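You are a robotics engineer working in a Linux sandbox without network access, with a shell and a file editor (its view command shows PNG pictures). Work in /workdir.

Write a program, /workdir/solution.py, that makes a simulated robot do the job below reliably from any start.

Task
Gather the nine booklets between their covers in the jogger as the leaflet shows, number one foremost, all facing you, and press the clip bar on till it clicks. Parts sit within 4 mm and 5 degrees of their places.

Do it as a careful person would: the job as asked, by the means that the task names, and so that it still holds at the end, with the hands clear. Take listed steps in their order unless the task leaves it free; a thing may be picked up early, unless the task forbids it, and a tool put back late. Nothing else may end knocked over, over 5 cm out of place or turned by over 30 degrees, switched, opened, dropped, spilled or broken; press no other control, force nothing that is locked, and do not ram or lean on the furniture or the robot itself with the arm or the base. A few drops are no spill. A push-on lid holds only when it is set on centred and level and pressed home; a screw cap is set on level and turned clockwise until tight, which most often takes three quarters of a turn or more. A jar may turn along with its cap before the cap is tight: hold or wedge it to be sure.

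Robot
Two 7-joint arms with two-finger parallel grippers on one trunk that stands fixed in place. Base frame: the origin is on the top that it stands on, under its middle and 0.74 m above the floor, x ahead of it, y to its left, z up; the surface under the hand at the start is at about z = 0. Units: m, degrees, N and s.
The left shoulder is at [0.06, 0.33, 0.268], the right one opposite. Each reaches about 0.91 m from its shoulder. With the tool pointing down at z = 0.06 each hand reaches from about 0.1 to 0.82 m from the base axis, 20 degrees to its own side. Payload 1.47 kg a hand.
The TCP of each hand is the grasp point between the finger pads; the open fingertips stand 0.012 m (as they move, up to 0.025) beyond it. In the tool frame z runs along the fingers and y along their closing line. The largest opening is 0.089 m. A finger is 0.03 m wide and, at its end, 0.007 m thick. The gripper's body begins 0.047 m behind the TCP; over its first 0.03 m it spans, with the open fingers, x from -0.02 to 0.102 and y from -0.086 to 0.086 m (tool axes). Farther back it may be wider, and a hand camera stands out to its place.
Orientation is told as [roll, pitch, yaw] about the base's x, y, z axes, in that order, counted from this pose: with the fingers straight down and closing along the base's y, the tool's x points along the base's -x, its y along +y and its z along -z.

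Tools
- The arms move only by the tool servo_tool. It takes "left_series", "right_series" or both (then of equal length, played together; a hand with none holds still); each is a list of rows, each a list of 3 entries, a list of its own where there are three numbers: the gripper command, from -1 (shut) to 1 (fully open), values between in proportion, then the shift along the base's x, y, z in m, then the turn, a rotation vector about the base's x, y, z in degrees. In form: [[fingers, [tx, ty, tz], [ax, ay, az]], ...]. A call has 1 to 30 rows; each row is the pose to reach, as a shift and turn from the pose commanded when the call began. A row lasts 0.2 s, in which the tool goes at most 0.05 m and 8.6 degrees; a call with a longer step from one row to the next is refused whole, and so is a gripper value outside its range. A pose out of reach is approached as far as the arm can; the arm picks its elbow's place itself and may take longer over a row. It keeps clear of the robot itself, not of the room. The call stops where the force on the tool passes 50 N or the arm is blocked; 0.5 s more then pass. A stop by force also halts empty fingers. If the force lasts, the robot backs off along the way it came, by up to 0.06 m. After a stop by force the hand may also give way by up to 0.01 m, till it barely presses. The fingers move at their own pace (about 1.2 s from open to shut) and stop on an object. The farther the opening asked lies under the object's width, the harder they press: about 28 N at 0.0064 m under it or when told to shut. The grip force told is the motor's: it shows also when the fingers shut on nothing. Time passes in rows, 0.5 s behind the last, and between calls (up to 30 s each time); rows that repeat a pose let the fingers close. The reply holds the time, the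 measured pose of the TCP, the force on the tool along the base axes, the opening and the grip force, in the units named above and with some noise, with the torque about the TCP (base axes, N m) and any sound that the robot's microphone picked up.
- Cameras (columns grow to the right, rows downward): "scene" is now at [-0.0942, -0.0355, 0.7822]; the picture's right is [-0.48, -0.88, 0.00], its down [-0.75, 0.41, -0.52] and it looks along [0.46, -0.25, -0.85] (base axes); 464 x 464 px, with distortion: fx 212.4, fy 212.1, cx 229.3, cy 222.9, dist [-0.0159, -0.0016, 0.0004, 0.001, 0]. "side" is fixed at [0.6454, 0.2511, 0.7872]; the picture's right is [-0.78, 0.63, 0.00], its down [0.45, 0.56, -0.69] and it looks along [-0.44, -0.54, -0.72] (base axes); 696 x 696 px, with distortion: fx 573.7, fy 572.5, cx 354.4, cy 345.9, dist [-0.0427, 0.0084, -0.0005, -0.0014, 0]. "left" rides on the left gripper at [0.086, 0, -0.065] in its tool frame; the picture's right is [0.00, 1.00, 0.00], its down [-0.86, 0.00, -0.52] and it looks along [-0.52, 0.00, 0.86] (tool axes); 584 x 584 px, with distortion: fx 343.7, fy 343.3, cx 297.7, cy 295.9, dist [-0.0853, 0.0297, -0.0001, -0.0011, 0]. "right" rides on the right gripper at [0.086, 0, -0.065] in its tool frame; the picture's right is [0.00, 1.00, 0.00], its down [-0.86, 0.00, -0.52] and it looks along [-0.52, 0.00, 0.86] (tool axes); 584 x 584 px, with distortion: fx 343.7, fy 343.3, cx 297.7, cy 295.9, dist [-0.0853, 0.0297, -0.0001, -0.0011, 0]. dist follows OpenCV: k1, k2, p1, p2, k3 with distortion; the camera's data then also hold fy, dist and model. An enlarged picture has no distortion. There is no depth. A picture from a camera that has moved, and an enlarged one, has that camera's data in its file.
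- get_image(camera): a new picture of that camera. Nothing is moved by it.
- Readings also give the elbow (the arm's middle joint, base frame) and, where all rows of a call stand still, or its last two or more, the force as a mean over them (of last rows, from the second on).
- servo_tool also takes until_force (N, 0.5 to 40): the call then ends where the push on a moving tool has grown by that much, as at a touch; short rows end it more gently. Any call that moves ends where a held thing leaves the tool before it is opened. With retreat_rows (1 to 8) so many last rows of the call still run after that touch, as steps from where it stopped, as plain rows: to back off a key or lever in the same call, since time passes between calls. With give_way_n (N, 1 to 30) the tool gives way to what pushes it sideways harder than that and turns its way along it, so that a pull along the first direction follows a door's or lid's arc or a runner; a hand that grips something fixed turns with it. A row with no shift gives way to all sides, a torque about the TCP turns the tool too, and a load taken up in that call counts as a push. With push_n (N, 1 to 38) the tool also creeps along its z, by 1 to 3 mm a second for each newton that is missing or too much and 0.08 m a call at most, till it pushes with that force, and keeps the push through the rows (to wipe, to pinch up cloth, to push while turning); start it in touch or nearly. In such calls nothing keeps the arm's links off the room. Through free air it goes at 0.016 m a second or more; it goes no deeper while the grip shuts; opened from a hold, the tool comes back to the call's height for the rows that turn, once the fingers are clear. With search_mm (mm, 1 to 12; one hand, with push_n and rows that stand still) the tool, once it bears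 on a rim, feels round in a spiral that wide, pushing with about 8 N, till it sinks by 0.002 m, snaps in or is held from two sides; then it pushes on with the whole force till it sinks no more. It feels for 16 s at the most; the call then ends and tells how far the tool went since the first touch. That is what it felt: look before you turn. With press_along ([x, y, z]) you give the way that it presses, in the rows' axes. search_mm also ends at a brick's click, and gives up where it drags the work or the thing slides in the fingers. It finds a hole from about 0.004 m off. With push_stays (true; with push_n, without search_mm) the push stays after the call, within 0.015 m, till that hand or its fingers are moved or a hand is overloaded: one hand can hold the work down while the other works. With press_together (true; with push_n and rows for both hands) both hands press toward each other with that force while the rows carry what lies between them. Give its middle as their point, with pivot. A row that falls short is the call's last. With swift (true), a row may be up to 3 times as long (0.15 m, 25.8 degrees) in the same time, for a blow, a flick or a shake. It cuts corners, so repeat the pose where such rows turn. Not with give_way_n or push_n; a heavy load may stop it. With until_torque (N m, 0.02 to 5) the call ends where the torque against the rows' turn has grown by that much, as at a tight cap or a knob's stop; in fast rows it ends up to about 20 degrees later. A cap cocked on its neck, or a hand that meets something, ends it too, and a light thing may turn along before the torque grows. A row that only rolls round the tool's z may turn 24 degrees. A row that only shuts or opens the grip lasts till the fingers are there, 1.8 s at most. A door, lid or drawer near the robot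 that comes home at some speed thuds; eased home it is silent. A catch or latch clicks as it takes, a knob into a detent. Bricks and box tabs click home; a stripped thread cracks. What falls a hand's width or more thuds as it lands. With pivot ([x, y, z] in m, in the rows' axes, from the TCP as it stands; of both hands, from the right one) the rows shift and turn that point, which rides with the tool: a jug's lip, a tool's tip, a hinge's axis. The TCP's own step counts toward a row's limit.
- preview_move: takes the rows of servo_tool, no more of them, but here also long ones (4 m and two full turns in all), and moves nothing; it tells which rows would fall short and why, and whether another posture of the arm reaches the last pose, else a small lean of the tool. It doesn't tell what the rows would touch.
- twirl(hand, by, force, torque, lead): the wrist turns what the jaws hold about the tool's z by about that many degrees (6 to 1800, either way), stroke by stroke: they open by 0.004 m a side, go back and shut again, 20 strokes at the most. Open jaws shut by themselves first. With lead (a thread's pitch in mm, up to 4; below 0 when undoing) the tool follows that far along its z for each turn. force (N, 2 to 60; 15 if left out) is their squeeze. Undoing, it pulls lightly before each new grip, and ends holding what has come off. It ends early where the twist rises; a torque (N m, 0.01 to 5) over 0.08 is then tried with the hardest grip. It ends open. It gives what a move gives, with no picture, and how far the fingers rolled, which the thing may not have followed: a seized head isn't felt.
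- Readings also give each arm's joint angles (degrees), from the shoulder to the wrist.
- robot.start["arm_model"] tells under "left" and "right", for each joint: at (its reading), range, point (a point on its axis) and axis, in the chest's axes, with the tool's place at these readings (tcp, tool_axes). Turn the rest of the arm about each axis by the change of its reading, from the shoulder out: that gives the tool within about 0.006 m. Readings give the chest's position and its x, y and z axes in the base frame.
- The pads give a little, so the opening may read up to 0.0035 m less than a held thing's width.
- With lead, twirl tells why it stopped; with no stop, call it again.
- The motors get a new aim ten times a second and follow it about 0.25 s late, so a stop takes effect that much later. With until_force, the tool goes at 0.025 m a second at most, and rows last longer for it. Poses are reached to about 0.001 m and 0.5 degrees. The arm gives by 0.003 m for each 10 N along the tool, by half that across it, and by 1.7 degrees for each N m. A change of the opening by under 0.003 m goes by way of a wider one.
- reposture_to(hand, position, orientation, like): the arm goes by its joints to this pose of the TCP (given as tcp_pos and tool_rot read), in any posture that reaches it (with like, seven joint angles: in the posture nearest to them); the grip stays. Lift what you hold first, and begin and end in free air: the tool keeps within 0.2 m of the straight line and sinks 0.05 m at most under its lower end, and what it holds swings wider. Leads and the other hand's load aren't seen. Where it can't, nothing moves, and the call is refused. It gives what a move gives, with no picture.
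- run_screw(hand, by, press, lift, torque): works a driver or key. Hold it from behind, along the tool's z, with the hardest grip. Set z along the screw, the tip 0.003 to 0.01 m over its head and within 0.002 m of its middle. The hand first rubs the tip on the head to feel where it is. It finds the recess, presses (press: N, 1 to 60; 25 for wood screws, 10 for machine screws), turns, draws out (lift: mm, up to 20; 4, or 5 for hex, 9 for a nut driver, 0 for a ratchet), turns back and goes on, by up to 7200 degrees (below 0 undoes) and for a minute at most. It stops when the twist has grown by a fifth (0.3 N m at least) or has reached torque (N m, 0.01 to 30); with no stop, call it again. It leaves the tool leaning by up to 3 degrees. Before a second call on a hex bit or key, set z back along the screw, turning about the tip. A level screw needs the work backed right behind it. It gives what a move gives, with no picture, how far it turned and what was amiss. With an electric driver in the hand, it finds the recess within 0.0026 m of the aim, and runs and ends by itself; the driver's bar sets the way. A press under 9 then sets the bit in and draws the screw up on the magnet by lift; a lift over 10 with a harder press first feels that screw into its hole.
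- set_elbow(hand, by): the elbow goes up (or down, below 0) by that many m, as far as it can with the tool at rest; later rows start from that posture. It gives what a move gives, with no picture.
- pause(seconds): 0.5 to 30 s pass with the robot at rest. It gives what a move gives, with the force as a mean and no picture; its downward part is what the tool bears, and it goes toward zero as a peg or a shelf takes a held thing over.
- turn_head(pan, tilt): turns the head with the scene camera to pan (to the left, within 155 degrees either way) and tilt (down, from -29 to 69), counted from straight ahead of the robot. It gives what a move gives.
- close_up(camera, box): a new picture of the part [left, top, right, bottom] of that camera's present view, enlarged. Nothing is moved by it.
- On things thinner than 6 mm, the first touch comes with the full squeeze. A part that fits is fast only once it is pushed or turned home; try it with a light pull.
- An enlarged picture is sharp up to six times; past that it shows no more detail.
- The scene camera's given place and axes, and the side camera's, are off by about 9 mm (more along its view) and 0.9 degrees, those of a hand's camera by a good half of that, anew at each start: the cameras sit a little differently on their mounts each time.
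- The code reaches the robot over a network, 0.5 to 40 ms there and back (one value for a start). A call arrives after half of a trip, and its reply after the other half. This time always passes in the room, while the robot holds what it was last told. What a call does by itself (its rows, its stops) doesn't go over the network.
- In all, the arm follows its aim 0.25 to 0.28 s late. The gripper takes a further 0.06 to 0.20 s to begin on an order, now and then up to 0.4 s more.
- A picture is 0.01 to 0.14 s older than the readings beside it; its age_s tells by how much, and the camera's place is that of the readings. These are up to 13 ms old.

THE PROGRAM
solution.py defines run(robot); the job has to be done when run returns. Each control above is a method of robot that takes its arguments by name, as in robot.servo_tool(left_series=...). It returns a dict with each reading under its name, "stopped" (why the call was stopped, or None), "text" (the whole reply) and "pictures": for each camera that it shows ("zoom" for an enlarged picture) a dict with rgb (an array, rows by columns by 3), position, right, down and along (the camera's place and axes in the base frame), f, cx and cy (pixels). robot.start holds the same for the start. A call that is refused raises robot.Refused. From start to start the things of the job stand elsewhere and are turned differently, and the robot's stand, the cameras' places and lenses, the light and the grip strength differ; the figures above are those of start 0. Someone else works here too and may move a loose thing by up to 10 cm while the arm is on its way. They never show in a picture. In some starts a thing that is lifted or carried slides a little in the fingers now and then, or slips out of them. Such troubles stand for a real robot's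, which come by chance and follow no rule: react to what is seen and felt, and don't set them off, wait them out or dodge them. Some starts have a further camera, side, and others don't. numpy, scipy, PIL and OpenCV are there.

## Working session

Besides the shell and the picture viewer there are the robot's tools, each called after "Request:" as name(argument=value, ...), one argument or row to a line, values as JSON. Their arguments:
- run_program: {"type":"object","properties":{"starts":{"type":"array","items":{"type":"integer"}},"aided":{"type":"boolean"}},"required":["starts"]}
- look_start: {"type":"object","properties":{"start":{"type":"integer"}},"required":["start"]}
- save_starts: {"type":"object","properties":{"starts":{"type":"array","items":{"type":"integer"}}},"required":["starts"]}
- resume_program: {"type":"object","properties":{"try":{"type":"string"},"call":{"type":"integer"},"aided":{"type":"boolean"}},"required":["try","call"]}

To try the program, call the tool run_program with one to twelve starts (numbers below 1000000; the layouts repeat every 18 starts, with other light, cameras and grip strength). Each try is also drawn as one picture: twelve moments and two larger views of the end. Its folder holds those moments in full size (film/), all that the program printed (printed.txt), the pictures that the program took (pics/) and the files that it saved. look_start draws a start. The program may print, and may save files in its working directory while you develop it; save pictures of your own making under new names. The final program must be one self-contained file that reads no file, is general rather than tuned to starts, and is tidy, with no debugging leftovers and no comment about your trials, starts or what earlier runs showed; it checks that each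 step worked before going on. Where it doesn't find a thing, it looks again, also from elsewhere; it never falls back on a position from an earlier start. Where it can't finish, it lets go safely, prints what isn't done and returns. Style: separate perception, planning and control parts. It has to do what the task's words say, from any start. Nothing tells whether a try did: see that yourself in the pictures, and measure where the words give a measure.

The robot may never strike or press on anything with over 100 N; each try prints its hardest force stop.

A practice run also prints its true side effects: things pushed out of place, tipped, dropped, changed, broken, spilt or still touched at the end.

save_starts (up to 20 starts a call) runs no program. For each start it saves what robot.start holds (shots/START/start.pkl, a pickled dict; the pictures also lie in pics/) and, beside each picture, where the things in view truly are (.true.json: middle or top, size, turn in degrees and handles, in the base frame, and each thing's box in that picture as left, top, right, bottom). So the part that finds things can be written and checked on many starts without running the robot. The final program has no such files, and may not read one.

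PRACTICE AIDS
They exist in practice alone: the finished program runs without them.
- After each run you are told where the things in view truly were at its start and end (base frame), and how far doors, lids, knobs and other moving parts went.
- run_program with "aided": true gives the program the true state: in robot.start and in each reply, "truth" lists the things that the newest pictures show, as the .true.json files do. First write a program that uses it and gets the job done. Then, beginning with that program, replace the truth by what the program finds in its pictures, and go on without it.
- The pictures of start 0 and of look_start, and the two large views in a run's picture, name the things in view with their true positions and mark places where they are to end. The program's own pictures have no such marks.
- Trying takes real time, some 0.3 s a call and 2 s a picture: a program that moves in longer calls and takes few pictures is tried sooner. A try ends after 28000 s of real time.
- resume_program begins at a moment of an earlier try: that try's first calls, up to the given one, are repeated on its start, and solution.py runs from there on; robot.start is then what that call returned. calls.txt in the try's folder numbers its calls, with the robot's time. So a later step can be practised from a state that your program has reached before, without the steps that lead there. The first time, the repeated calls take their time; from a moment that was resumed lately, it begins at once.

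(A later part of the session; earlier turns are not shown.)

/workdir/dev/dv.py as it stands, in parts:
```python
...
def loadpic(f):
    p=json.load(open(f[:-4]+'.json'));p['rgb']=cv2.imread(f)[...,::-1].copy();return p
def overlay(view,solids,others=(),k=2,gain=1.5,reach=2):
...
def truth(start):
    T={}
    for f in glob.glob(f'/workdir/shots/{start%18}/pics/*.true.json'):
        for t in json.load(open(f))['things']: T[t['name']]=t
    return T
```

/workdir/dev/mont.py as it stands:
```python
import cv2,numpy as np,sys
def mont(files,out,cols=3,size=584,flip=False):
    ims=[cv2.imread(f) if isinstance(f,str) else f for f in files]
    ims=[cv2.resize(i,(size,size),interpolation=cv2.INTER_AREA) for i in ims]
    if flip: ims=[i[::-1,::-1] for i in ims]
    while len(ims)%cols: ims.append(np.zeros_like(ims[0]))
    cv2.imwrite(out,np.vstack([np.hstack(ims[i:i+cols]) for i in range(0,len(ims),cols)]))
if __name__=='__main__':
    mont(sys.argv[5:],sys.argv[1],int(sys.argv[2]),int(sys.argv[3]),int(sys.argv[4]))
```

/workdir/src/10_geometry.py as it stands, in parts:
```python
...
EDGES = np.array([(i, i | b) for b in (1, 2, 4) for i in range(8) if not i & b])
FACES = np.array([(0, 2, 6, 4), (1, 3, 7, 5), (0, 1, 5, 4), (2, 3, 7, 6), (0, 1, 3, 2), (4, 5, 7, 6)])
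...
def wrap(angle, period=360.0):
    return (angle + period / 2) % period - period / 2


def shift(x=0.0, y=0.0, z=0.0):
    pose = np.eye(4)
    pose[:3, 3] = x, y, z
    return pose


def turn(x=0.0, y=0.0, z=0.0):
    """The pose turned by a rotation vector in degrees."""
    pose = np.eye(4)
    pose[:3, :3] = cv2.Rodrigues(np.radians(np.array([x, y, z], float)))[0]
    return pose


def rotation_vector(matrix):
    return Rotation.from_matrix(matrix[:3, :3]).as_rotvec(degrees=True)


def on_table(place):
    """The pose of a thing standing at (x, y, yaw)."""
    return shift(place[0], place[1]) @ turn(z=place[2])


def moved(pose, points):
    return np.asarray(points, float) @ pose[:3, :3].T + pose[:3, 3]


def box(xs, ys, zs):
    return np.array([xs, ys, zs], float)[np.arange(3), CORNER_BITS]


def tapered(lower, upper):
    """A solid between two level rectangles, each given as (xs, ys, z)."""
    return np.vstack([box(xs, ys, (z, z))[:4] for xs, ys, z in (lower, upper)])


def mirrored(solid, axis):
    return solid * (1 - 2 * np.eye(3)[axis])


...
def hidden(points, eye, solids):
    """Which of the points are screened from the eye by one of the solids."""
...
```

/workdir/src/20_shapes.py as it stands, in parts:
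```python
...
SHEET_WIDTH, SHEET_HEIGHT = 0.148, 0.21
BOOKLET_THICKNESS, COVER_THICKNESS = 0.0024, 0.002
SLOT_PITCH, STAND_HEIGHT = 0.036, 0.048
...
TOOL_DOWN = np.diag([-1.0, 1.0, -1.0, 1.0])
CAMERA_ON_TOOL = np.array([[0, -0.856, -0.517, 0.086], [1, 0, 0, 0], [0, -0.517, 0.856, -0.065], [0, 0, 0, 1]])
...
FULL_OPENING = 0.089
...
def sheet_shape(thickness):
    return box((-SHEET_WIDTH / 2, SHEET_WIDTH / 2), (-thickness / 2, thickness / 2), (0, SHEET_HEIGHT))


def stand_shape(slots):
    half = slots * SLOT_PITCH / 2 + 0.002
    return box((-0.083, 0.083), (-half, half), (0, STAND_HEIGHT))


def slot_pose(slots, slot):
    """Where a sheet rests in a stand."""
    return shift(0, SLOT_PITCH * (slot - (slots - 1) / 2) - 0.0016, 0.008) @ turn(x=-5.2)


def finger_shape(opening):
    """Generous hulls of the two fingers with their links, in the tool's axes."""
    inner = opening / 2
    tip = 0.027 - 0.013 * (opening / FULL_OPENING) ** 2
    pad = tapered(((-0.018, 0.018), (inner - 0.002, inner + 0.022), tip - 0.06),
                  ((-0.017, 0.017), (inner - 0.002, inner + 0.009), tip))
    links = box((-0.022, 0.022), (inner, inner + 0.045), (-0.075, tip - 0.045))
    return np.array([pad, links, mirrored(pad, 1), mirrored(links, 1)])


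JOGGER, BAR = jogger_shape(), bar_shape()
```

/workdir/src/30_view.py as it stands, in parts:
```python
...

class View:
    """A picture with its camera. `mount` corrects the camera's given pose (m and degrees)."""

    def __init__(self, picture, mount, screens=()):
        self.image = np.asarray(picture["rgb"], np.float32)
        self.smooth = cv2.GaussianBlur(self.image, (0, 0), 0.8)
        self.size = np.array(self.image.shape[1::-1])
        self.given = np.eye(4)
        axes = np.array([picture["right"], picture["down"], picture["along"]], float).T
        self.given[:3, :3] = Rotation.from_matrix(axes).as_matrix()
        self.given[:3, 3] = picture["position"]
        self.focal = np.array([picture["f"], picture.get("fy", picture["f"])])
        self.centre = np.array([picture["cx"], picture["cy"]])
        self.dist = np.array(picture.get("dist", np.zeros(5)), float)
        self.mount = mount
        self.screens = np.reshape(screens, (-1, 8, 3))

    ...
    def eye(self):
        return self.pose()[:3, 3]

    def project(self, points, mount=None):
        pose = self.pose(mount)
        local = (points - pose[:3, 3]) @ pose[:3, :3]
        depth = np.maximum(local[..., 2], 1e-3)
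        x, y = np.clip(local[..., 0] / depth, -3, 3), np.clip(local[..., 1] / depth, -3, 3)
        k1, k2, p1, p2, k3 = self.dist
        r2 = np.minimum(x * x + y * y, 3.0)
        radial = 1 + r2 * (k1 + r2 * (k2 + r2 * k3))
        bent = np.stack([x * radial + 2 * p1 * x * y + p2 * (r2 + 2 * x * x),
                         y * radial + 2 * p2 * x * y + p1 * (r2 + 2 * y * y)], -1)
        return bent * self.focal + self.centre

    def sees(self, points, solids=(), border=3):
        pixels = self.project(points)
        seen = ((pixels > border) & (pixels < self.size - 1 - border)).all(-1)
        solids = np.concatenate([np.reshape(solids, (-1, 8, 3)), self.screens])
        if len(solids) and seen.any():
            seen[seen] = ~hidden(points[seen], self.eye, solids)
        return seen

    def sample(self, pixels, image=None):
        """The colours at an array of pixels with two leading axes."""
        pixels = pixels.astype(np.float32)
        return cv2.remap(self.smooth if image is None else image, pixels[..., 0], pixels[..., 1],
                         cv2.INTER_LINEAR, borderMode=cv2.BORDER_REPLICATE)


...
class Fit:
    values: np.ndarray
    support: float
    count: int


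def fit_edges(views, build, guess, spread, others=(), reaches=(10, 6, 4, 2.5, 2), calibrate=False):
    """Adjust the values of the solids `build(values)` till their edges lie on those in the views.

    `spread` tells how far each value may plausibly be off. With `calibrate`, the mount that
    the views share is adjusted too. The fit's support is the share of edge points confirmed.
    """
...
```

View /workdir/v/a.png

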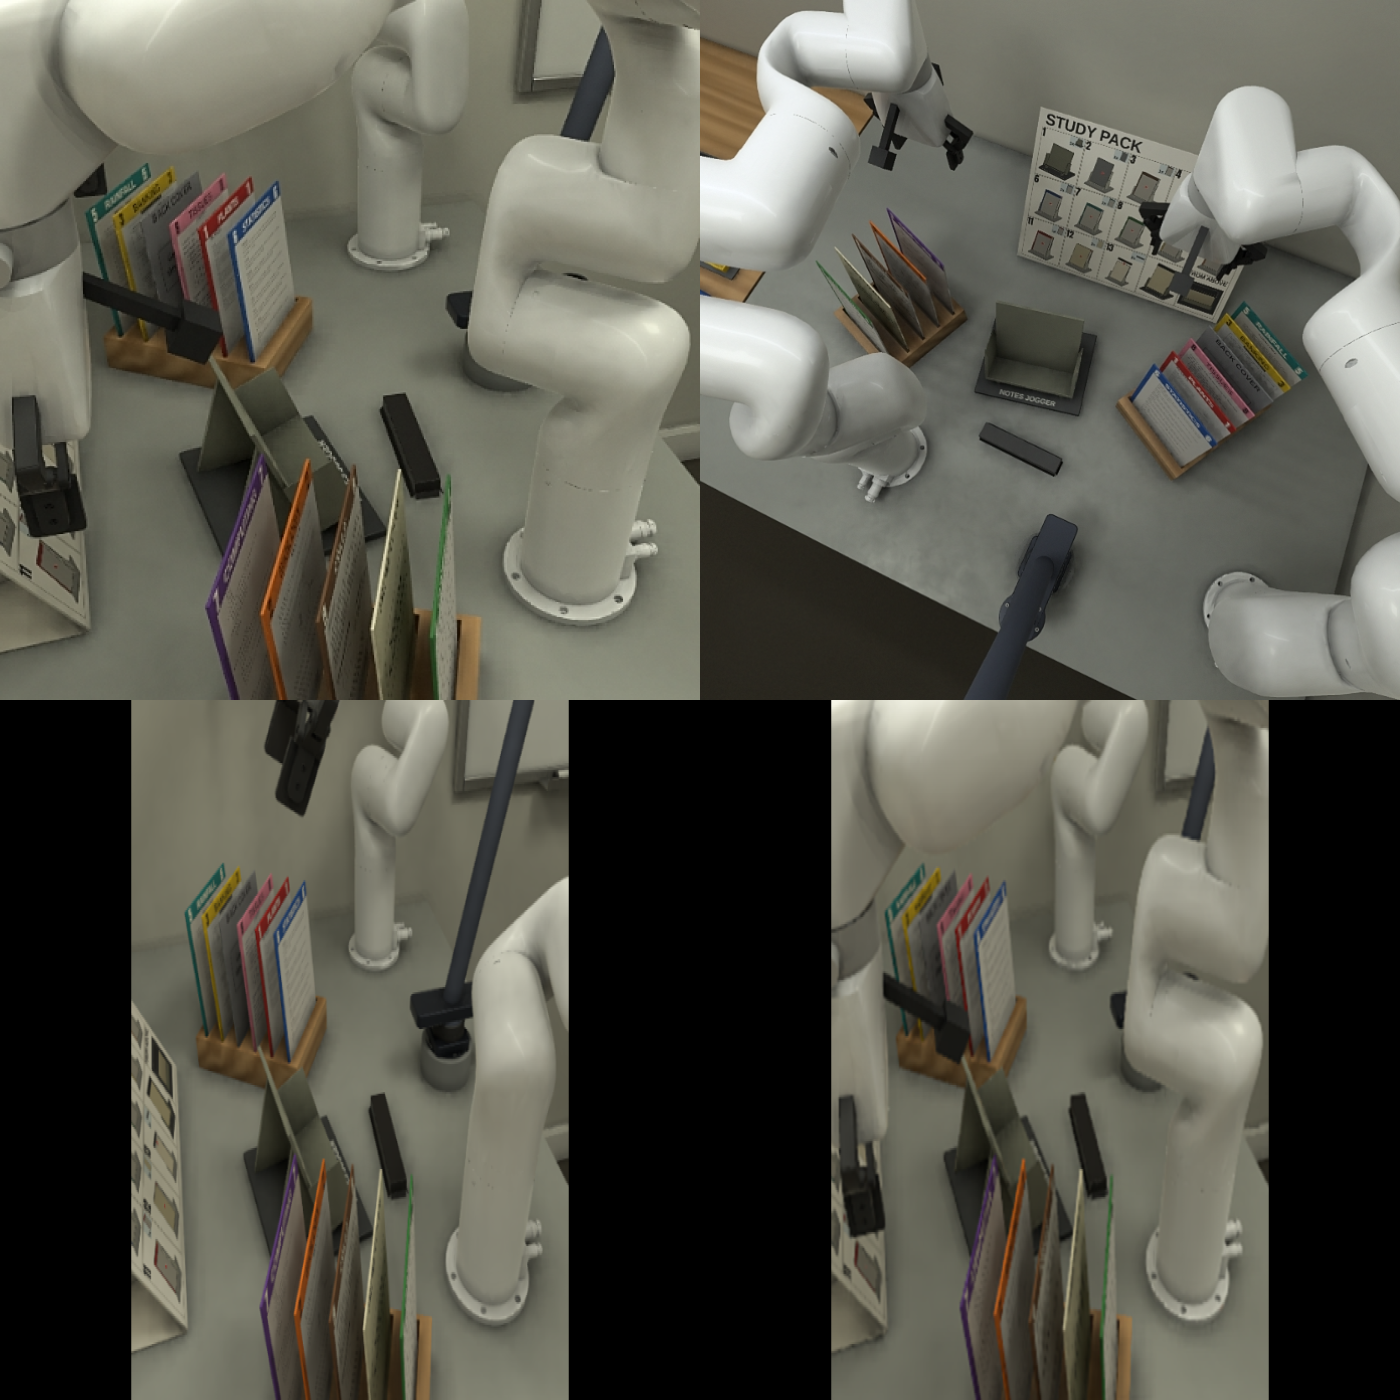

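```bash
cd /workdir && sed -i 's/BOOKLET_THICKNESS, COVER_THICKNESS = 0.0024, 0.002/BOOKLET_THICKNESS, COVER_THICKNESS = 0.0022, 0.002/' src/20_shapes.py && python3 - <<'E'
import re
s=open('src/30_view.py').read()
s=s.replace('''    """A picture with its camera. `mount` corrects the camera's given pose (m and degrees)."""

    def __init__(self, picture, mount, screens=()):''','''    """A picture with its camera. `mount` corrects the camera's given pose (m and degrees)."""

    def __init__(self, picture, given, mount, screens=()):''')
s=s.replace('''        self.given = np.eye(4)
        axes = np.array([picture["right"], picture["down"], picture["along"]], float).T
        self.given[:3, :3] = Rotation.from_matrix(axes).as_matrix()
        self.given[:3, 3] = picture["position"]
''','''        self.given = given
''')
s=s.replace('''class View:''','''def camera_pose(picture):
    axes = np.array([picture["right"], picture["down"], picture["along"]], float).T
    return shift(*picture["position"]) @ turn(*rotation_vector(axes))


class View:''')
s=s.replace('''    count: int

''','''    count: int

    @property
    def merit(self):
        """Edge points confirmed less those not confirmed."""
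        return self.count * (2 * self.support - 1)

''')
open('src/30_view.py','w').write(s)
E
cat > src/35_search.py <<'E'
def level_outline(solids):
    """Points along the level upper edges that show from above, with the edges' directions."""
    points, headings = [], []
    for start, end in solids[:, EDGES[(EDGES >= 4).all(1)]].reshape(-1, 2, 3):
        along = end - start
        count = int(np.linalg.norm(along) / 0.012) if abs(along[2]) < 1e-3 else 0
        points += [start + along * (i + 0.5) / count for i in range(count)]
        headings += [np.arctan2(along[1], along[0])] * count
    shown = ~hidden(np.array(points), np.array([0, 0, 9.0]), solids)
    return np.array(points)[shown], np.array(headings)[shown]


def edge_field(view, grid, height, others):
    """The picture's edges mapped onto a level plane, as complex numbers of twice their direction."""
    points = np.dstack([grid, np.full(grid.shape[:2], height)])
    pixels = cv2.resize(view.project(points), None, fx=2, fy=2, interpolation=cv2.INTER_LINEAR)
    plan = np.log(view.sample(pixels) + 15)
    across = cv2.Sobel(plan, -1, 1, 0, scale=1 / 8) - 1j * cv2.Sobel(plan, -1, 0, 1, scale=1 / 8)
    field = (across ** 2).sum(-1) / ((np.abs(across) ** 2).sum(-1) + 0.06 ** 2)
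    field *= view.sample(pixels, view.free_of(others))
    parts = [cv2.GaussianBlur(part.astype(np.float32), (0, 0), 1.2) for part in (field.real, field.imag)]
    real, imaginary = (cv2.resize(part, grid.shape[1::-1], interpolation=cv2.INTER_AREA) for part in parts)
    return real + 1j * imaginary


def likely_places(view, solids, others, count):
    """The places (x, y, yaw) on the table where the solids' outline matches the view best."""
    cell, margin = 0.004, 45
    steps = np.arange(-130, 131) * cell
    grid = np.dstack(np.meshgrid(view.eye[0] + steps, view.eye[1] + steps, indexing="ij"))
    points, headings = level_outline(solids)
    heights, levels = np.unique(points[:, 2].round(3), return_inverse=True)
    fields = [np.pad(edge_field(view, grid, height, others), margin) for height in heights]
    yaws = np.arange(0, 360, 3)
    scores = np.zeros((len(yaws), *grid.shape[:2]), np.float32)
    for score, yaw in zip(scores, yaws):
        offsets = np.round(moved(turn(z=yaw), points)[:, :2] / cell).astype(int) + margin
        kinds = list(zip(levels, (headings + np.radians(yaw)).round(3)))
        responses = {kind: np.float32((fields[kind[0]] * np.exp(-2j * kind[1])).real) for kind in set(kinds)}
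        for (row, column), kind in zip(offsets, kinds):
            score += responses[kind][row:row + len(steps), column:column + len(steps)]
    places = []
    for _ in range(count):
        index, row, column = np.unravel_index(scores.argmax(), scores.shape)
        places.append(np.r_[grid[row, column], wrap(yaws[index])])
        alike = np.abs(wrap(yaws - yaws[index])) < 20
        scores[alike, max(row - 5, 0):row + 6, max(column - 5, 0):column + 6] = -np.inf
    return places


def refit(views, solids, place, others=(), **options):
    """Fit the place of a thing that stands on the table."""
    return fit_edges(views, lambda at: moved(on_table(at), solids), place, (0.01, 0.01, 4), others, **options)


def search(view, solids, others=(), count=8):
    """Fits of a thing on the table from all over the view, the best first."""
    fits = [refit([view], solids, place, others) for place in likely_places(view, solids, others, count)]
    return sorted(fits, key=lambda fit: -fit.merit)


E
python3 - <<'E'
s=open('/workdir/src/30_view.py').read()
s=s.replace('''    def sample(self, pixels, image=None):''','''    def free_of(self, solids):
        """A mask of the picture that leaves out its rim, the solids and the screens."""
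        mask = np.pad(np.ones(self.size[::-1] - 2, np.float32), 1)
        for solid in [*solids, *self.screens]:
            cv2.fillConvexPoly(mask, cv2.convexHull(self.project(solid).round().astype(np.int32)), 0)
        return cv2.erode(mask, np.ones((7, 7)))

    def sample(self, pixels, image=None):''')
open('/workdir/src/30_view.py','w').write(s)
E
cat >> dev/dv.py <<'E'
def handview(f,opening=.089,mount=None):
    p=loadpic(f);C=camera_pose(p)
    return View(p,C,np.zeros(6) if mount is None else mount,moved(C@np.linalg.inv(CAMERA_ON_TOOL),finger_shape(opening)))
def full_stand(n): return np.array([stand_shape(n)]+[moved(slot_pose(n,i),sheet_shape(.0022)) for i in range(n)])
E
python3 - <<'E'
import sys;sys.path.insert(0,'/workdir/dev')
from dv import *
for s in range(0,18,3):
    d=pickle.load(open(f'shots/{s}/start.pkl','rb'))
    for h in('left','right'):
        P=shift(*d[h+'_tcp_pos'])@TOOL_DOWN;C=np.linalg.inv(CAMERA_ON_TOOL)@np.linalg.inv(P)@camera_pose(d['pictures'][h]);p=d['pictures'][h]
        print(s,h,C[:3,3],rotation_vector(C).round(2),p['f'],p['rgb'].shape)
for s in (0,1,4,6,10,14,15,16):
    T=truth(s)
    for h in ('left','right'):
        v=handview(sorted(glob.glob(f'runs/010_start{s}/pics/*{h}.png'))[-1])
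        t0=time.time();F=search(v,JOGGER);t=T['paper jogger']
        print(s,h,round(time.time()-t0,1),[(int(np.linalg.norm(f.values[:2]-t['centre'][:2])*1e3),int(wrap(f.values[2]-t['yaw'])),round(f.support,2),f.count) for f in F[:4]])
E
```

```text
0 left [-0.0002  0.0005  0.0008] [0.01 0.   0.01] 343.7 (584, 584, 3)
0 right [ 0.0005 -0.001   0.0003] [ 0.   -0.02  0.03] 343.7 (584, 584, 3)
3 left [ 0.001  -0.0009  0.0002] [-0.01  0.06  0.06] 343.7 (584, 584, 3)
3 right [-0.0009 -0.001   0.0005] [-0.01  0.04  0.04] 343.7 (584, 584, 3)
6 left [ 0.0004 -0.0013 -0.0001] [-0.05 -0.03 -0.05] 343.7 (584, 584, 3)
6 right [-0.0008 -0.0005  0.0009] [-0.04 -0.05 -0.04] 343.7 (584, 584, 3)
9 left [ 0.0013 -0.0003  0.0005] [ 0.05 -0.09 -0.  ] 343.7 (584, 584, 3)
9 right [-0.0007 -0.0014  0.0004] [ 0.05 -0.11  0.  ] 343.7 (584, 584, 3)
12 left [0.0006 0.0002 0.001 ] [-0.01 -0.03 -0.17] 343.7 (584, 584, 3)
12 right [-0.0004 -0.0016  0.0002] [-0.01 -0.03 -0.14] 343.7 (584, 584, 3)
15 left [0.0006 0.0003 0.0009] [ 0.05 -0.05 -0.07] 343.7 (584, 584, 3)
15 right [ 0.0003 -0.0015  0.0005] [ 0.05 -0.05 -0.07] 343.7 (584, 584, 3)
0 left 0.7 [(225, -1, 0.51, 352), (226, 177, 0.46, 347), (230, -178, 0.45, 347), (237, -179, 0.45, 367)]
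0 right 0.5 [(5, 0, 0.82, 292), (5, -179, 0.53, 293), (239, -1, 0.52, 340), (277, -5, 0.52, 347)]
1 left 0.5 [(715, -17, 0.42, 337), (716, 161, 0.4, 343), (692, -107, 0.36, 318), (746, 72, 0.35, 357)]
1 right 0.5 [(11, 0, 0.91, 298), (8, 0, 0.63, 298), (322, 150, 0.5, 291), (11, -178, 0.49, 287)]
4 left 0.5 [(723, 2, 0.48, 348), (722, -175, 0.41, 311), (721, 4, 0.42, 350), (723, -175, 0.39, 347)]
4 right 0.6 [(6, 0, 0.86, 333), (274, 146, 0.62, 289), (7, -179, 0.6, 317), (26, 1, 0.54, 299)]
6 left 0.6 [(759, 0, 0.5, 345), (758, -179, 0.46, 349), (751, -178, 0.43, 315), (756, 0, 0.42, 351)]
6 right 0.6 [(10, 0, 0.83, 330), (220, 179, 0.55, 344), (241, -179, 0.5, 344), (236, 1, 0.5, 366)]
10 left 0.6 [(12, 0, 0.69, 233), (680, -90, 0.45, 337), (684, -89, 0.43, 333), (682, 88, 0.43, 341)]
10 right 0.6 [(4, 0, 0.61, 337), (272, 114, 0.48, 393), (249, 114, 0.46, 392), (27, 0, 0.42, 335)]
14 left 0.6 [(4, 0, 0.78, 362), (15, 0, 0.5, 382), (2, 177, 0.37, 304), (504, -101, 0.19, 362)]
14 right 1.0 [(304, -41, 0.53, 363), (300, -41, 0.51, 366), (309, 138, 0.47, 346), (280, -43, 0.45, 372)]
15 left 0.7 [(274, 38, 0.63, 353), (709, 9, 0.46, 319), (267, -142, 0.45, 396), (711, -167, 0.42, 325)]
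15 right 0.6 [(8, 0, 0.94, 286), (15, 0, 0.66, 286), (283, -21, 0.64, 250), (302, 157, 0.55, 282)]
16 left 0.6 [(264, 89, 0.53, 367), (242, 89, 0.5, 355), (720, -107, 0.44, 337), (701, 161, 0.43, 318)]
16 right 0.7 [(3, 0, 0.74, 299), (292, 108, 0.53, 379), (290, -92, 0.47, 397), (24, 0, 0.43, 302)]
```

```bash
cd /workdir && python3 - <<'E'
import sys;sys.path.insert(0,'/workdir/dev')
from dv import *
ims=[]
for s,h in ((10,'right'),(15,'left')):
    v=handview(sorted(glob.glob(f'runs/010_start{s}/pics/*{h}.png'))[-1])
    F=search(v,JOGGER);ims.append(overlay(v,moved(on_table(F[0].values),JOGGER)))
mont(ims,'v/a.png',2,900)
for s in (0,1,4,6,10,14,15,16):
    T=truth(s);h='left' if s==14 else 'right'
    v=handview(sorted(glob.glob(f'runs/010_start{s}/pics/*{h}.png'))[-1])
    J=moved(on_table(search(v,JOGGER)[0].values),JOGGER)
    for n,sol in (('short slotted stand',full_stand(5)),('long slotted stand',full_stand(6)),('clip bar',BAR)):
        t0=time.time();F=search(v,sol,J);t=T[n]
        print(s,n[:4],round(time.time()-t0,1),[(int(np.linalg.norm(f.values[:2]-t['centre'][:2])*1e3),int(wrap(f.values[2]-t['yaw'])),round(f.support,2),f.count) for f in F[:4]])
E
```

```text
0 shor 0.7 [(6, 0, 0.78, 510), (34, -179, 0.63, 505), (15, 0, 0.6, 500), (33, 0, 0.58, 512)]
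0 long 0.8 [(497, 3, 0.72, 605), (486, 3, 0.65, 605), (483, 2, 0.58, 595), (488, -177, 0.57, 577)]
0 clip 0.3 [(382, 153, 0.8, 124), (382, -26, 0.78, 124), (371, 150, 0.81, 109), (371, -29, 0.75, 109)]
1 shor 0.8 [(542, -4, 0.83, 399), (554, -4, 0.67, 457), (517, -5, 0.57, 378), (543, 174, 0.54, 410)]Traceback (most recent call last):
  File "<stdin>", line 13, in <module>
KeyError: 'long slotted stand'
```

View /workdir/v/a.png

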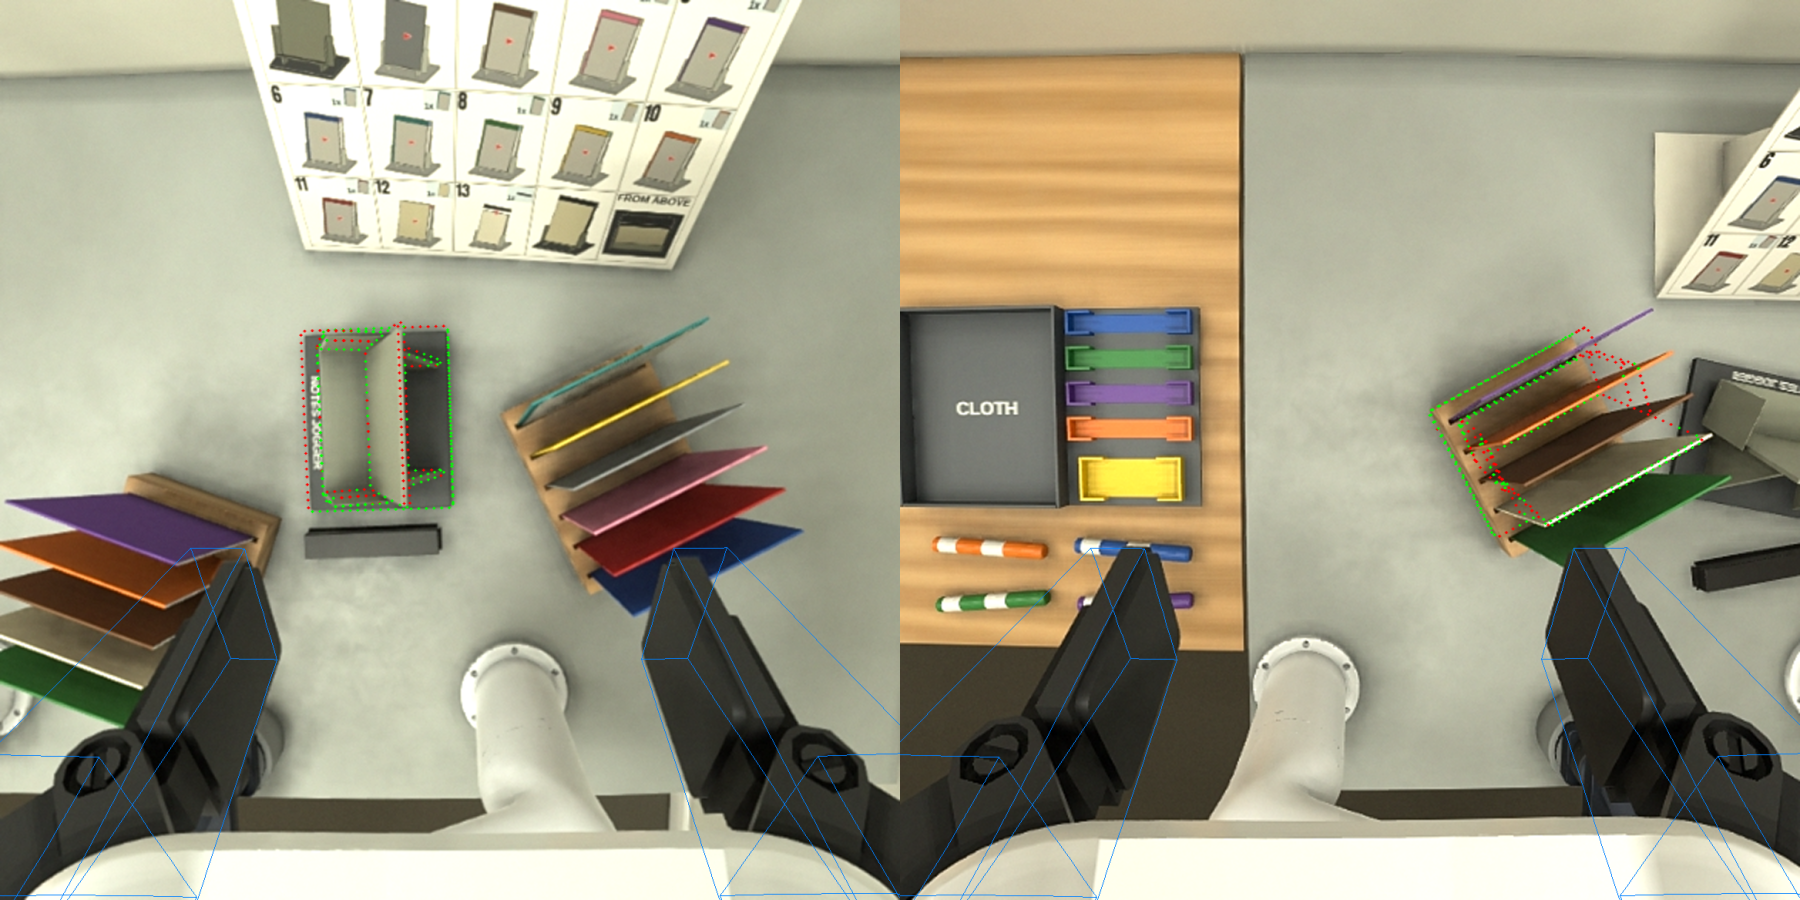

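```bash
cd /workdir && tail -c 1500 runs/008_start8/printed.txt; ls runs/008_start8 runs/008_start8/pics | head -40; cat runs/008_start8/pics/*zoom.json | head -c 700; echo; grep -n STOP runs/00[5-8]_start8/trace.txt | cut -c1-420 | awk 'NR%6==1' | head -8; python3 - <<'E'
import sys;sys.path.insert(0,'/workdir/dev')
from dv import *
for s in range(18):
    T=truth(s)
    print(s,{n.split()[0]:(*t['centre'][:2],t['yaw']) for n,t in T.items() if n.split()[0] in('paper','short','long','clip','leaflet')},len(T))
E
```

```text
 ] [-0.4 -0.6 -0.7 -0.1 -0.1 -0.1] [-0.4 -0.6 -0.6 -0.1 -0.1  0.1] [ 0.6  0.3  0.3 -0.   0.3  0.2] touch [ 0.0001 -0.0065  0.0006] 0.008
statistics 3 0.0019 [ 1.1  0.  -0.   0.1 -0.  -0.1] [0.4 0.7 0.1 0.1 0.  0. ] [0.3 0.6 0.2 0.1 0.  0.1] [ 0.4 -0.6  0.4 -0.3 -0.1  0.1] touch [-0.0003 -0.008   0.    ] 0.0104
rainfall 6 0.0017 [-1.5  0.3 -0.4 -0.   0.3  0.3] [-0.5  0.1  0.2 -0.1  0.2 -0. ] [-0.5 -0.   0.3  0.1  0.2  0.1] [ 0.1  0.2  0.7 -0.1  0.1 -0.1] touch [-0.0006 -0.0113 -0.0002] 0.0128
chemistry 1 0.0025 [-0.1  0.1  0.4 -0.1 -0.1  0.1] [ 0.2 -0.3 -0.4 -0.1 -0.  -0. ] [ 0.2 -0.4 -0.4  0.   0.   0.2] [ 0.4  0.2  0.6  0.1 -0.2 -0. ] touch [-0.0005 -0.0139  0.0004] 0.0152
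banking 3 0.0021 [-0.5  0.4  0.2 -0.1  0.2 -0.1] [-0.2 -0.3 -0.  -0.1 -0.  -0.2] [-0.2 -0.3  0.1 -0.   0.   0. ] [-0.2 -0.   0.1 -0.1 -0.1 -0.1] touch [ 0.0014 -0.0163  0.0054] 0.0176
biology 6 0.0023 [ 0.5 -0.1  0.9  0.1 -0.2 -0.1] [-0.  -0.3 -0.2  0.1 -0.  -0.2] [-0.  -0.2 -0.2  0.1 -0.1  0.2] [ 0.5 -0.5  0.5  0.  -0.1  0. ] touch [-0.0001 -0.0185  0.0001] 0.02
plants 1 0.0019 [ 0.4 -0.2  0.   0.  -0.1  0.1] [ 0.4  0.4 -0.6  0.  -0.1  0.1] [ 0.4  0.4 -0.5  0.1 -0.1  0.1] [-0.1 -0.2  0.2 -0.1 -0.  -0.1] touch [-0.0003 -0.0206  0.0003] 0.0224
front 3 0.0022 [ 0.2 -0.4  0.1 -0.1 -0.2  0.2] [-0.1 -0.2  0.3 -0.1 -0.1  0.1] [-0.  -0.2  0.3  0.  -0.2  0.2] [ 0.  -0.4 -0.3 -0.2  0.   0. ] touch [ 0.     -0.0229 -0.0003] 0.0246
4 [ 0.0003  0.0002 -0.0016]
10 [-0.0001  0.0005 -0.0014]
15 [-0.0002  0.0005 -0.0013]
runs/008_start8:
calls.txt
film
film.png
pics
printed.txt
solution.py
trace.txt

runs/008_start8/pics:
000_left.json
000_left.png
000_right.json
000_right.png
000_scene.json
000_scene.png
000_side.json
000_side.png
055_right.json
055_right.png
056_zoom.json
056_zoom.png
166_right.json
166_right.png
167_zoom.json
167_zoom.png
170_right.json
170_right.png
174_right.json
174_right.png
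178_right.json
178_right.png
179_zoom.json
179_zoom.png
186_right.json
186_right.png
188_zoom.json
188_zoom.png
{"position": [0.4174, 0.021, 0.3471], "right": [0.8777, 0.3399, -0.338], "down": [0.4718, -0.7368, 0.4844], "along": [-0.0843, -0.5846, -0.807], "f": 1607.8, "cx": 289.3, "cy": 1199.7, "age_s": 0.037}{"position": [0.4087, 0.0179, 0.3503], "right": [0.8761, 0.3431, -0.3387], "down": [0.4753, -0.7319, 0.4882], "along": [-0.0804, -0.5887, -0.8044], "f": 1607.8, "cx": 289.3, "cy": 1199.7, "age_s": 0.037}{"position": [0.623, 0.5598, 0.6679], "right": [-0.8955, 0.4452, 0.0], "down": [0.2411, 0.485, -0.8407], "along": [-0.3742, -0.7528, -0.5416], "f": 1258.4, "cx": 315.8, "cy": 178.0, "age_s": 0.022}{"position": [0.623, 0.5598, 0.6679], "right": [-0.8955, 0.4452, 0.0], "down": [0.2411, 0.485, -0.84
runs/005_start8/trace.txt:20:19 servo r 32.5 {'until_force': 2.5} [0.3907,-0.0814,0.2258] [-14.3,0.0,-68.8] [-1.0,-0.5,0.9] [-0.08,0.12,-0.05] 0.002 24.6 [31,1,4,115,3,78,-77] STOP:stopped in row 8 (right hand): the force on the tool changed by as much as was asked; the commanded pose now lies on the row's line, as far along as the tool got ["stopped in row 8 (right hand): the force on the tool changed by as much as 
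runs/006_start8/trace.txt:124:96 servo r 161.4 {'until_force': 2.5} [0.3896,-0.0824,0.2341] [-15.1,0.2,-68.8] [-5.9,-1.8,2.0] [-0.12,0.38,-0.09] 0.0024 24.3 [34,1,0,113,4,81,-78] STOP ['stopped in row 3 (right hand): the force on the tool changed by as much as was asked']
runs/008_start8/trace.txt:14:14 servo r 33.2 {'until_force': 2.5} [0.3703,-0.0894,0.2344] [-8.0,0.0,-68.7] [0.2,-0.1,2.0] [-0.14,0.09,-0.04] 0.002 23.8 [36,-9,1,124,2,72,-76] STOP ['stopped in row 4 (right hand): the force on the tool changed by as much as was asked']
runs/008_start8/trace.txt:89:83 servo r 183.2 {'until_force': 2.5} [0.3569,-0.0941,0.2351] [-8.0,0.0,-68.7] [-0.6,-0.2,0.2] [0.1,-0.01,-0.02] 0.0019 24.2 [40,-11,-3,126,2,72,-74] STOP ['stopped in row 7 (right hand): the force on the tool changed by as much as was asked']
runs/008_start8/trace.txt:158:146 servo r 309.2 {'until_force': 10} [0.4011,-0.0776,0.2324] [-20.0,0.1,-68.7] [2.4,-0.1,0.2] [0.07,0.03,-0.01] 0.0281 27.7 [33,7,1,106,4,86,-78] STOP ['stopped in row 7 (right hand): the force on the tool changed by as much as was asked']
0 {'paper': (0.378, -0.243, -86.0), 'clip': (0.182, -0.136, -63.0), 'short': (0.387, -0.016, -89.0), 'leaflet': (0.6, -0.102, -89.0), 'long': (0.239, -0.479, -92.0)} 16
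1 {'paper': (0.392, -0.206, 107.0), 'clip': (0.242, -0.175, -90.0), 'leaflet': (0.655, -0.175, -89.0), 'short': (0.247, 0.052, -98.0)} 15
2 {'paper': (0.367, -0.122, -84.0), 'clip': (0.19, -0.088, -57.0), 'leaflet': (0.632, -0.022, -90.0), 'long': (0.411, -0.371, -108.0), 'short': (0.231, 0.112, -107.0)} 16
3 {'paper': (0.337, -0.242, 92.0), 'clip': (0.197, -0.184, -93.0), 'leaflet': (0.628, -0.097, -92.0), 'long': (0.332, -0.505, -77.0), 'short': (0.266, 0.078, -92.0)} 16
4 {'paper': (0.339, -0.173, -93.0), 'clip': (0.142, -0.095, -99.0), 'leaflet': (0.572, -0.209, -95.0), 'short': (0.302, 0.061, -77.0), 'long': (0.291, -0.443, -126.0)} 16
5 {'paper': (0.376, -0.237, -80.0), 'clip': (0.213, -0.261, -112.0), 'leaflet': (0.668, -0.168, -95.0), 'short': (0.288, 0.057, -119.0), 'long': (0.296, -0.491, -114.0)} 16
6 {'paper': (0.277, -0.202, -90.0), 'clip': (0.106, -0.164, -58.0), 'leaflet': (0.546, -0.026, -78.0), 'long': (0.346, -0.417, -88.0), 'short': (0.244, 0.089, -91.0)} 16
7 {'paper': (0.318, -0.188, -75.0), 'clip': (0.109, -0.162, -97.0), 'leaflet': (0.57, -0.069, -95.0), 'long': (0.343, -0.433, -83.0), 'short': (0.299, 0.073, -98.0)} 16
8 {'paper': (0.35, -0.097, -69.0), 'clip': (0.177, -0.028, -98.0), 'long': (0.396, -0.362, -112.0), 'short': (0.367, 0.175, -116.0), 'leaflet': (0.654, -0.173, -89.0)} 16
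9 {'paper': (0.364, -0.194, 92.0), 'clip': (0.177, -0.151, -96.0), 'long': (0.31, -0.466, -56.0), 'short': (0.236, 0.055, -107.0), 'leaflet': (0.661, -0.333, -83.0)} 16
10 {'paper': (0.385, -0.176, -179.0), 'clip': (0.246, -0.167, -88.0), 'long': (0.328, -0.437, -64.0), 'leaflet': (0.665, -0.311, -94.0), 'short': (0.215, 0.049, -110.0)} 16
11 {'paper': (0.298, -0.131, -101.0), 'clip': (0.115, -0.065, -66.0), 'leaflet': (0.598, -0.192, -98.0), 'short': (0.333, 0.158, -83.0)} 15
12 {'paper': (0.35, -0.224, -78.0), 'clip': (0.199, -0.22, -84.0), 'long': (0.36, -0.465, -91.0), 'short': (0.255, 0.06, -62.0), 'leaflet': (0.618, -0.299, -82.0)} 16
13 {'paper': (0.353, -0.2, -77.0), 'clip': (0.199, -0.22, -89.0), 'long': (0.303, -0.449, -79.0), 'leaflet': (0.657, -0.152, -85.0), 'short': (0.317, 0.029, -97.0)} 16
14 {'paper': (0.316, 0.162, -79.0), 'clip': (0.158, 0.121, -92.0), 'leaflet': (0.619, 0.091, -87.0), 'long': (0.353, -0.134, -121.0), 'short': (0.293, 0.435, -113.0)} 16
15 {'paper': (0.354, -0.207, 80.0), 'clip': (0.202, -0.216, -81.0), 'leaflet': (0.619, -0.285, -89.0), 'short': (0.347, 0.072, -62.0), 'long': (0.283, -0.479, -122.0)} 16
16 {'paper': (0.391, -0.217, -162.0), 'clip': (0.206, -0.229, -109.0), 'long': (0.257, -0.475, -54.0), 'short': (0.391, 0.062, -74.0), 'leaflet': (0.629, -0.324, -89.0)} 16
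17 {'paper': (0.348, -0.177, 82.0), 'clip': (0.113, -0.129, -60.0), 'short': (0.285, 0.102, -65.0), 'long': (0.323, -0.417, -107.0), 'leaflet': (0.624, -0.252, -90.0)} 16
```

```bash
cd /workdir && python3 - <<'E'
s=open('src/35_search.py').read()
a=s.index('def refit')
s=s[:a]+'''def refit(views, solids, place, others=(), height_spread=1e-6, **options):
    """Fit the place of a thing on the table. An uncalibrated camera needs some play in height."""
    fit = fit_edges(views, lambda at: moved(shift(z=at[3]) @ on_table(at), solids), np.r_[place, 0],
                    (0.01, 0.01, 4, height_spread), others, **options)
    return Fit(fit.values[:3], fit.support, fit.count)


def search(view, solids, others=(), count=8):
    """Fits of a thing on the table from all over the view, the best first."""
    places = likely_places(view, solids, others, count)
    return sorted((refit([view], solids, place, others, 0.006) for place in places), key=lambda fit: -fit.merit)


def face_points(solid, face, count=12):
    """A grid of points on one face of a solid."""
    a, b, c, d = solid[FACES[face]]
    u, v = (part.reshape(-1, 1) for part in np.meshgrid(*[(np.arange(count) + 0.5) / count] * 2))
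    return (a * (1 - u) + b * u) * (1 - v) + (d * (1 - u) + c * u) * v


def top_colours(view, solid, solids):
    """The colours that show on the top face of one of the solids."""
    points = face_points(solid, 5)
    return view.sample(view.project(points)[None], view.image)[0][view.sees(points, solids)]


def looks_black(view, solids, others=()):
    """Whether the top of the first of the solids is colourless and darker than the table."""
    colours = top_colours(view, solids[0], [*solids, *others]) / view.backdrop
    black = (colours.max(1) < 0.75) & (np.ptp(colours, axis=1) < 0.3 * colours.max(1) + 0.03)
    return black.sum() > max(0.7 * len(black), 15)


'''
open('src/35_search.py','w').write(s)
s=open('src/30_view.py').read()
s=s.replace('''    def project(self, points, mount=None):''','''    @property
    def backdrop(self):
        """The prevailing colour, which is the table's in a wide view."""
        return np.median(self.image[self.free_of(()) > 0], axis=0)

    def project(self, points, mount=None):''')
open('src/30_view.py','w').write(s)
s=open('src/20_shapes.py').read()
a=s.index('def finger_shape');b=s.index('JOGGER, BAR =')
s=s[:a]+'''def gripper_shape(opening):
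    """Generous hulls of the fingers, their links and the gripper's body, in the tool's axes."""
    inner = opening / 2
    tip = 0.027 - 0.013 * (opening / FULL_OPENING) ** 2
    pad = tapered(((-0.018, 0.018), (inner - 0.002, inner + 0.022), tip - 0.06),
                  ((-0.017, 0.017), (inner - 0.002, inner + 0.009), tip))
    links = box((-0.022, 0.022), (inner, inner + 0.045), (-0.075, tip - 0.045))
    body = box((-0.02, 0.02), (-0.06, 0.06), (-0.08, -0.047))
    return np.array([pad, links, mirrored(pad, 1), mirrored(links, 1), body])


'''+s[b:]
open('src/20_shapes.py','w').write(s)
E
sed -i 's/finger_shape/gripper_shape/' dev/dv.py
python3 - <<'E'
import sys;sys.path.insert(0,'/workdir/dev')
from dv import *
C={5:[],6:[]}
for s in (0,1,4,6,10,14,15,16):
    T=truth(s)
    d=lambda f,n:(int(np.linalg.norm(f.values[:2]-T[n]['centre'][:2])*1e3),int(wrap(f.values[2]-T[n]['yaw'])),round(f.support,2),f.count) if n in T else (round(f.support,2),f.count)
    for h in ('right','left') if s==14 else ('left','right'):
        v=handview(sorted(glob.glob(f'runs/010_start{s}/pics/*{h}.png'))[-1])
        F=[f for f in search(v,JOGGER) if looks_black(v,moved(on_table(f.values),JOGGER))]
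        print(s,h,[d(f,'paper jogger') for f in F[:3]])
    O=moved(on_table(F[0].values),JOGGER);left=[5,6]
    while left:
        R=sorted([(f.merit,n,f) for n in left for f in search(v,full_stand(n),O)],key=lambda r:-r[0])
        _,n,f=R[0];left.remove(n);S=moved(on_table(f.values),full_stand(n));O=np.concatenate([O,S])
        print('  ',[(n,*d(f,('short' if n==5 else 'long')+' slotted stand')) for _,n,f in R[:3]])
        c=[top_colours(v,x,S) for x in S[1:]]
        if min(map(len,c))>20:C[n].append([np.median(x,0)/v.backdrop for x in c])
    print('   bar',[(*d(f,'clip bar'),bool(looks_black(v,moved(on_table(f.values),BAR),O))) for f in search(v,BAR,O)[:4]])
for n in C: print(np.median(C[n],0))
E
```

```text
0 left []
0 right [(5, 0, 0.82, 293), (29, 0, 0.52, 295)]
   [(5, 7, 0, 0.8, 506), (6, 497, 3, 0.71, 605), (6, 486, 3, 0.64, 605)]
   [(6, 4, 0, 0.91, 412), (6, 37, 0, 0.7, 430), (6, 73, 0, 0.56, 490)]
   bar [(5, -179, 0.91, 107, True), (4, 0, 0.91, 107, True), (30, 0, 0.78, 96, True), (30, -179, 0.77, 96, True)]
1 left []
1 right [(11, 0, 0.9, 295), (11, -178, 0.48, 287), (31, 179, 0.35, 317)]
   [(6, 0.88, 425), (5, 543, -4, 0.85, 398), (6, 0.69, 487)]
   [(5, 5, 0, 0.79, 299), (5, 48, 1, 0.47, 381), (5, 41, -179, 0.46, 350)]
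   bar [(12, 179, 0.67, 106, True), (9, 0, 0.61, 106, True), (5, 179, 0.61, 106, True), (5, 0, 0.6, 106, True)]
4 left []
4 right [(6, 0, 0.86, 333), (7, -179, 0.59, 318), (26, 0, 0.54, 297)]
   [(6, 7, 0, 0.87, 457), (5, 495, -49, 0.88, 371), (5, 515, -49, 0.84, 400)]
   [(5, 23, 0, 0.58, 423), (5, 38, 0, 0.5, 403), (5, 48, -1, 0.5, 446)]
   bar [(6, 0, 0.96, 90, True), (6, -179, 0.94, 90, True), (17, -179, 0.8, 100, True), (20, 0, 0.75, 100, True)]
6 left []
6 right [(10, 0, 0.86, 329)]
   [(6, 10, -1, 0.82, 481), (5, 520, 1, 0.85, 445), (5, 514, 1, 0.85, 397)]
   [(5, 51, 1, 0.44, 340), (5, 78, 3, 0.36, 400), (5, 83, -177, 0.35, 385)]
   bar [(12, 0, 0.77, 106, True), (12, 179, 0.77, 106, True), (20, 0, 0.59, 107, True), (19, 179, 0.58, 107, True)]
10 left [(9, 0, 0.75, 233)]
10 right [(4, 0, 0.61, 335), (28, 0, 0.45, 335), (14, -178, 0.37, 303)]
   [(6, 0, 0, 0.83, 498), (5, 495, 45, 0.84, 444), (5, 503, 45, 0.81, 425)]
   [(5, 13, 0, 0.69, 252), (5, 38, 0, 0.49, 326), (5, 43, 179, 0.46, 279)]
   bar [(7, -179, 0.68, 106, True), (7, 0, 0.67, 106, True), (18, -179, 0.5, 108, True), (18, 0, 0.5, 108, True)]
14 right [(309, 138, 0.47, 346)]
14 left [(3, 0, 0.85, 355), (3, 179, 0.45, 326), (16, 0, 0.45, 383)]
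   [(5, 3, 0, 0.85, 400), (6, 583, 8, 0.78, 442), (6, 565, 8, 0.66, 475)]
   [(6, 160, 38, 0.32, 562), (6, 152, -148, 0.3, 541), (6, 207, -137, 0.29, 540)]
   bar [(242, -29, 0.64, 95, False), (7, 3, 0.62, 108, True), (7, -176, 0.61, 108, True), (242, 150, 0.6, 95, False)]
15 left []
15 right [(8, 0, 0.93, 288), (24, 0, 0.5, 319), (5, 179, 0.43, 300)]
   [(6, 8, 0, 0.9, 434), (5, 555, -60, 0.85, 394), (6, 43, 0, 0.77, 386)]
   [(5, 9, 179, 0.55, 425), (5, 35, 179, 0.45, 463), (5, 47, 0, 0.43, 434)]
   bar [(11, 179, 0.88, 107, True), (11, 0, 0.87, 107, True), (28, 0, 0.66, 109, True), (16, -179, 0.66, 100, True)]
16 left []
16 right [(3, 0, 0.76, 301), (3, -179, 0.46, 290), (13, -179, 0.37, 296)]
   [(6, 3, 0, 0.79, 404), (5, 537, 20, 0.8, 375), (6, 39, 0, 0.65, 449)]
   [(5, 27, -178, 0.46, 469), (5, 28, 0, 0.42, 435), (5, 55, -178, 0.35, 501)]
   bar [(3, 0, 0.65, 102, True), (2, -179, 0.65, 102, True), (21, 0, 0.48, 99, True), (20, -179, 0.48, 99, True)]
[[0.8688 0.8885 0.6852]
 [0.9285 0.8443 0.7607]
 [0.8203 0.6478 0.5402]
 [0.9846 0.8939 0.5957]
 [0.7769 0.5888 1.0216]]
[[0.4706 0.5577 0.8073]
 [0.8735 0.3962 0.3721]
 [1.149  0.771  0.9053]
 [0.7231 0.7176 0.748 ]
 [1.2605 1.0985 0.5418]
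 [0.4187 0.7732 0.7974]]
```

```bash
cd /workdir && python3 - <<'E'
import sys;sys.path.insert(0,'/workdir/dev')
from dv import *
for s in range(18):
    T=truth(s);print(s,[T[n]['size'] for n in ('paper jogger','clip bar','short slotted stand','front cover','cells booklet') if n in T])
for s in (10,16):
    v=handview(sorted(glob.glob(f'runs/010_start{s}/pics/*right.png'))[-1])
    f=search(v,JOGGER)[0]
    for z in (0,-.01,-.02):
        print(fit_edges([v],lambda at: moved(shift(z=at[3]) @ on_table(at), JOGGER), np.r_[f.values, z],(0.01, 0.01, 4, .02)))
E
```

```text
0 [[0.2, 0.162, 0.163], [0.159, 0.036, 0.022], [0.166, 0.184, 0.048], [0.148, 0.002, 0.21], [0.148, 0.002, 0.21]]
1 [[0.2, 0.162, 0.163], [0.159, 0.036, 0.022], [0.166, 0.184, 0.048], [0.148, 0.002, 0.21], [0.148, 0.002, 0.21]]
2 [[0.2, 0.162, 0.163], [0.159, 0.036, 0.022], [0.166, 0.184, 0.048], [0.148, 0.002, 0.21], [0.148, 0.002, 0.21]]
3 [[0.2, 0.162, 0.163], [0.159, 0.036, 0.022], [0.166, 0.184, 0.048], [0.148, 0.002, 0.21], [0.148, 0.002, 0.21]]
4 [[0.2, 0.162, 0.163], [0.159, 0.036, 0.022], [0.166, 0.184, 0.048], [0.148, 0.002, 0.21], [0.148, 0.002, 0.21]]
5 [[0.2, 0.162, 0.163], [0.159, 0.036, 0.022], [0.166, 0.184, 0.048], [0.148, 0.002, 0.21], [0.148, 0.002, 0.21]]
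6 [[0.2, 0.162, 0.163], [0.159, 0.036, 0.022], [0.166, 0.184, 0.048], [0.148, 0.002, 0.21], [0.148, 0.002, 0.21]]
7 [[0.2, 0.162, 0.163], [0.159, 0.036, 0.022], [0.166, 0.184, 0.048], [0.148, 0.002, 0.21], [0.148, 0.002, 0.21]]
8 [[0.2, 0.162, 0.163], [0.159, 0.036, 0.022], [0.166, 0.184, 0.048], [0.148, 0.002, 0.21], [0.148, 0.002, 0.21]]
9 [[0.2, 0.162, 0.163], [0.159, 0.036, 0.022], [0.166, 0.184, 0.048], [0.148, 0.002, 0.21], [0.148, 0.002, 0.21]]
10 [[0.2, 0.162, 0.163], [0.159, 0.036, 0.022], [0.166, 0.184, 0.048], [0.148, 0.002, 0.21], [0.148, 0.002, 0.21]]
11 [[0.2, 0.162, 0.163], [0.159, 0.036, 0.022], [0.166, 0.184, 0.048], [0.148, 0.002, 0.21], [0.148, 0.002, 0.21]]
12 [[0.2, 0.162, 0.163], [0.159, 0.036, 0.022], [0.166, 0.184, 0.048], [0.148, 0.002, 0.21], [0.148, 0.002, 0.21]]
13 [[0.2, 0.162, 0.163], [0.159, 0.036, 0.022], [0.166, 0.184, 0.048], [0.148, 0.002, 0.21], [0.148, 0.002, 0.21]]
14 [[0.2, 0.162, 0.163], [0.159, 0.036, 0.022], [0.166, 0.184, 0.048], [0.148, 0.002, 0.21], [0.148, 0.002, 0.21]]
15 [[0.2, 0.162, 0.163], [0.159, 0.036, 0.022], [0.166, 0.184, 0.048], [0.148, 0.002, 0.21], [0.148, 0.002, 0.21]]
16 [[0.2, 0.162, 0.163], [0.159, 0.036, 0.022], [0.166, 0.184, 0.048], [0.148, 0.002, 0.21], [0.148, 0.002, 0.21]]
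17 [[0.2, 0.162, 0.163], [0.159, 0.036, 0.022], [0.166, 0.184, 0.048], [0.148, 0.002, 0.21], [0.148, 0.002, 0.21]]
Fit(values=array([   0.3823,   -0.1795, -178.7492,   -0.0128]), support=0.7264437689969605, count=329)
Fit(values=array([   0.3823,   -0.1795, -178.7252,   -0.0129]), support=0.7142857142857143, count=329)
Fit(values=array([   0.3823,   -0.1795, -178.7555,   -0.0133]), support=0.7142857142857143, count=329)
Fit(values=array([   0.3937,   -0.2154, -161.5666,    0.0034]), support=0.7740863787375415, count=301)
Fit(values=array([   0.3937,   -0.2153, -161.5948,    0.003 ]), support=0.7641196013289037, count=301)
Fit(values=array([   0.3937,   -0.2153, -161.6075,    0.0028]), support=0.760797342192691, count=301)
```

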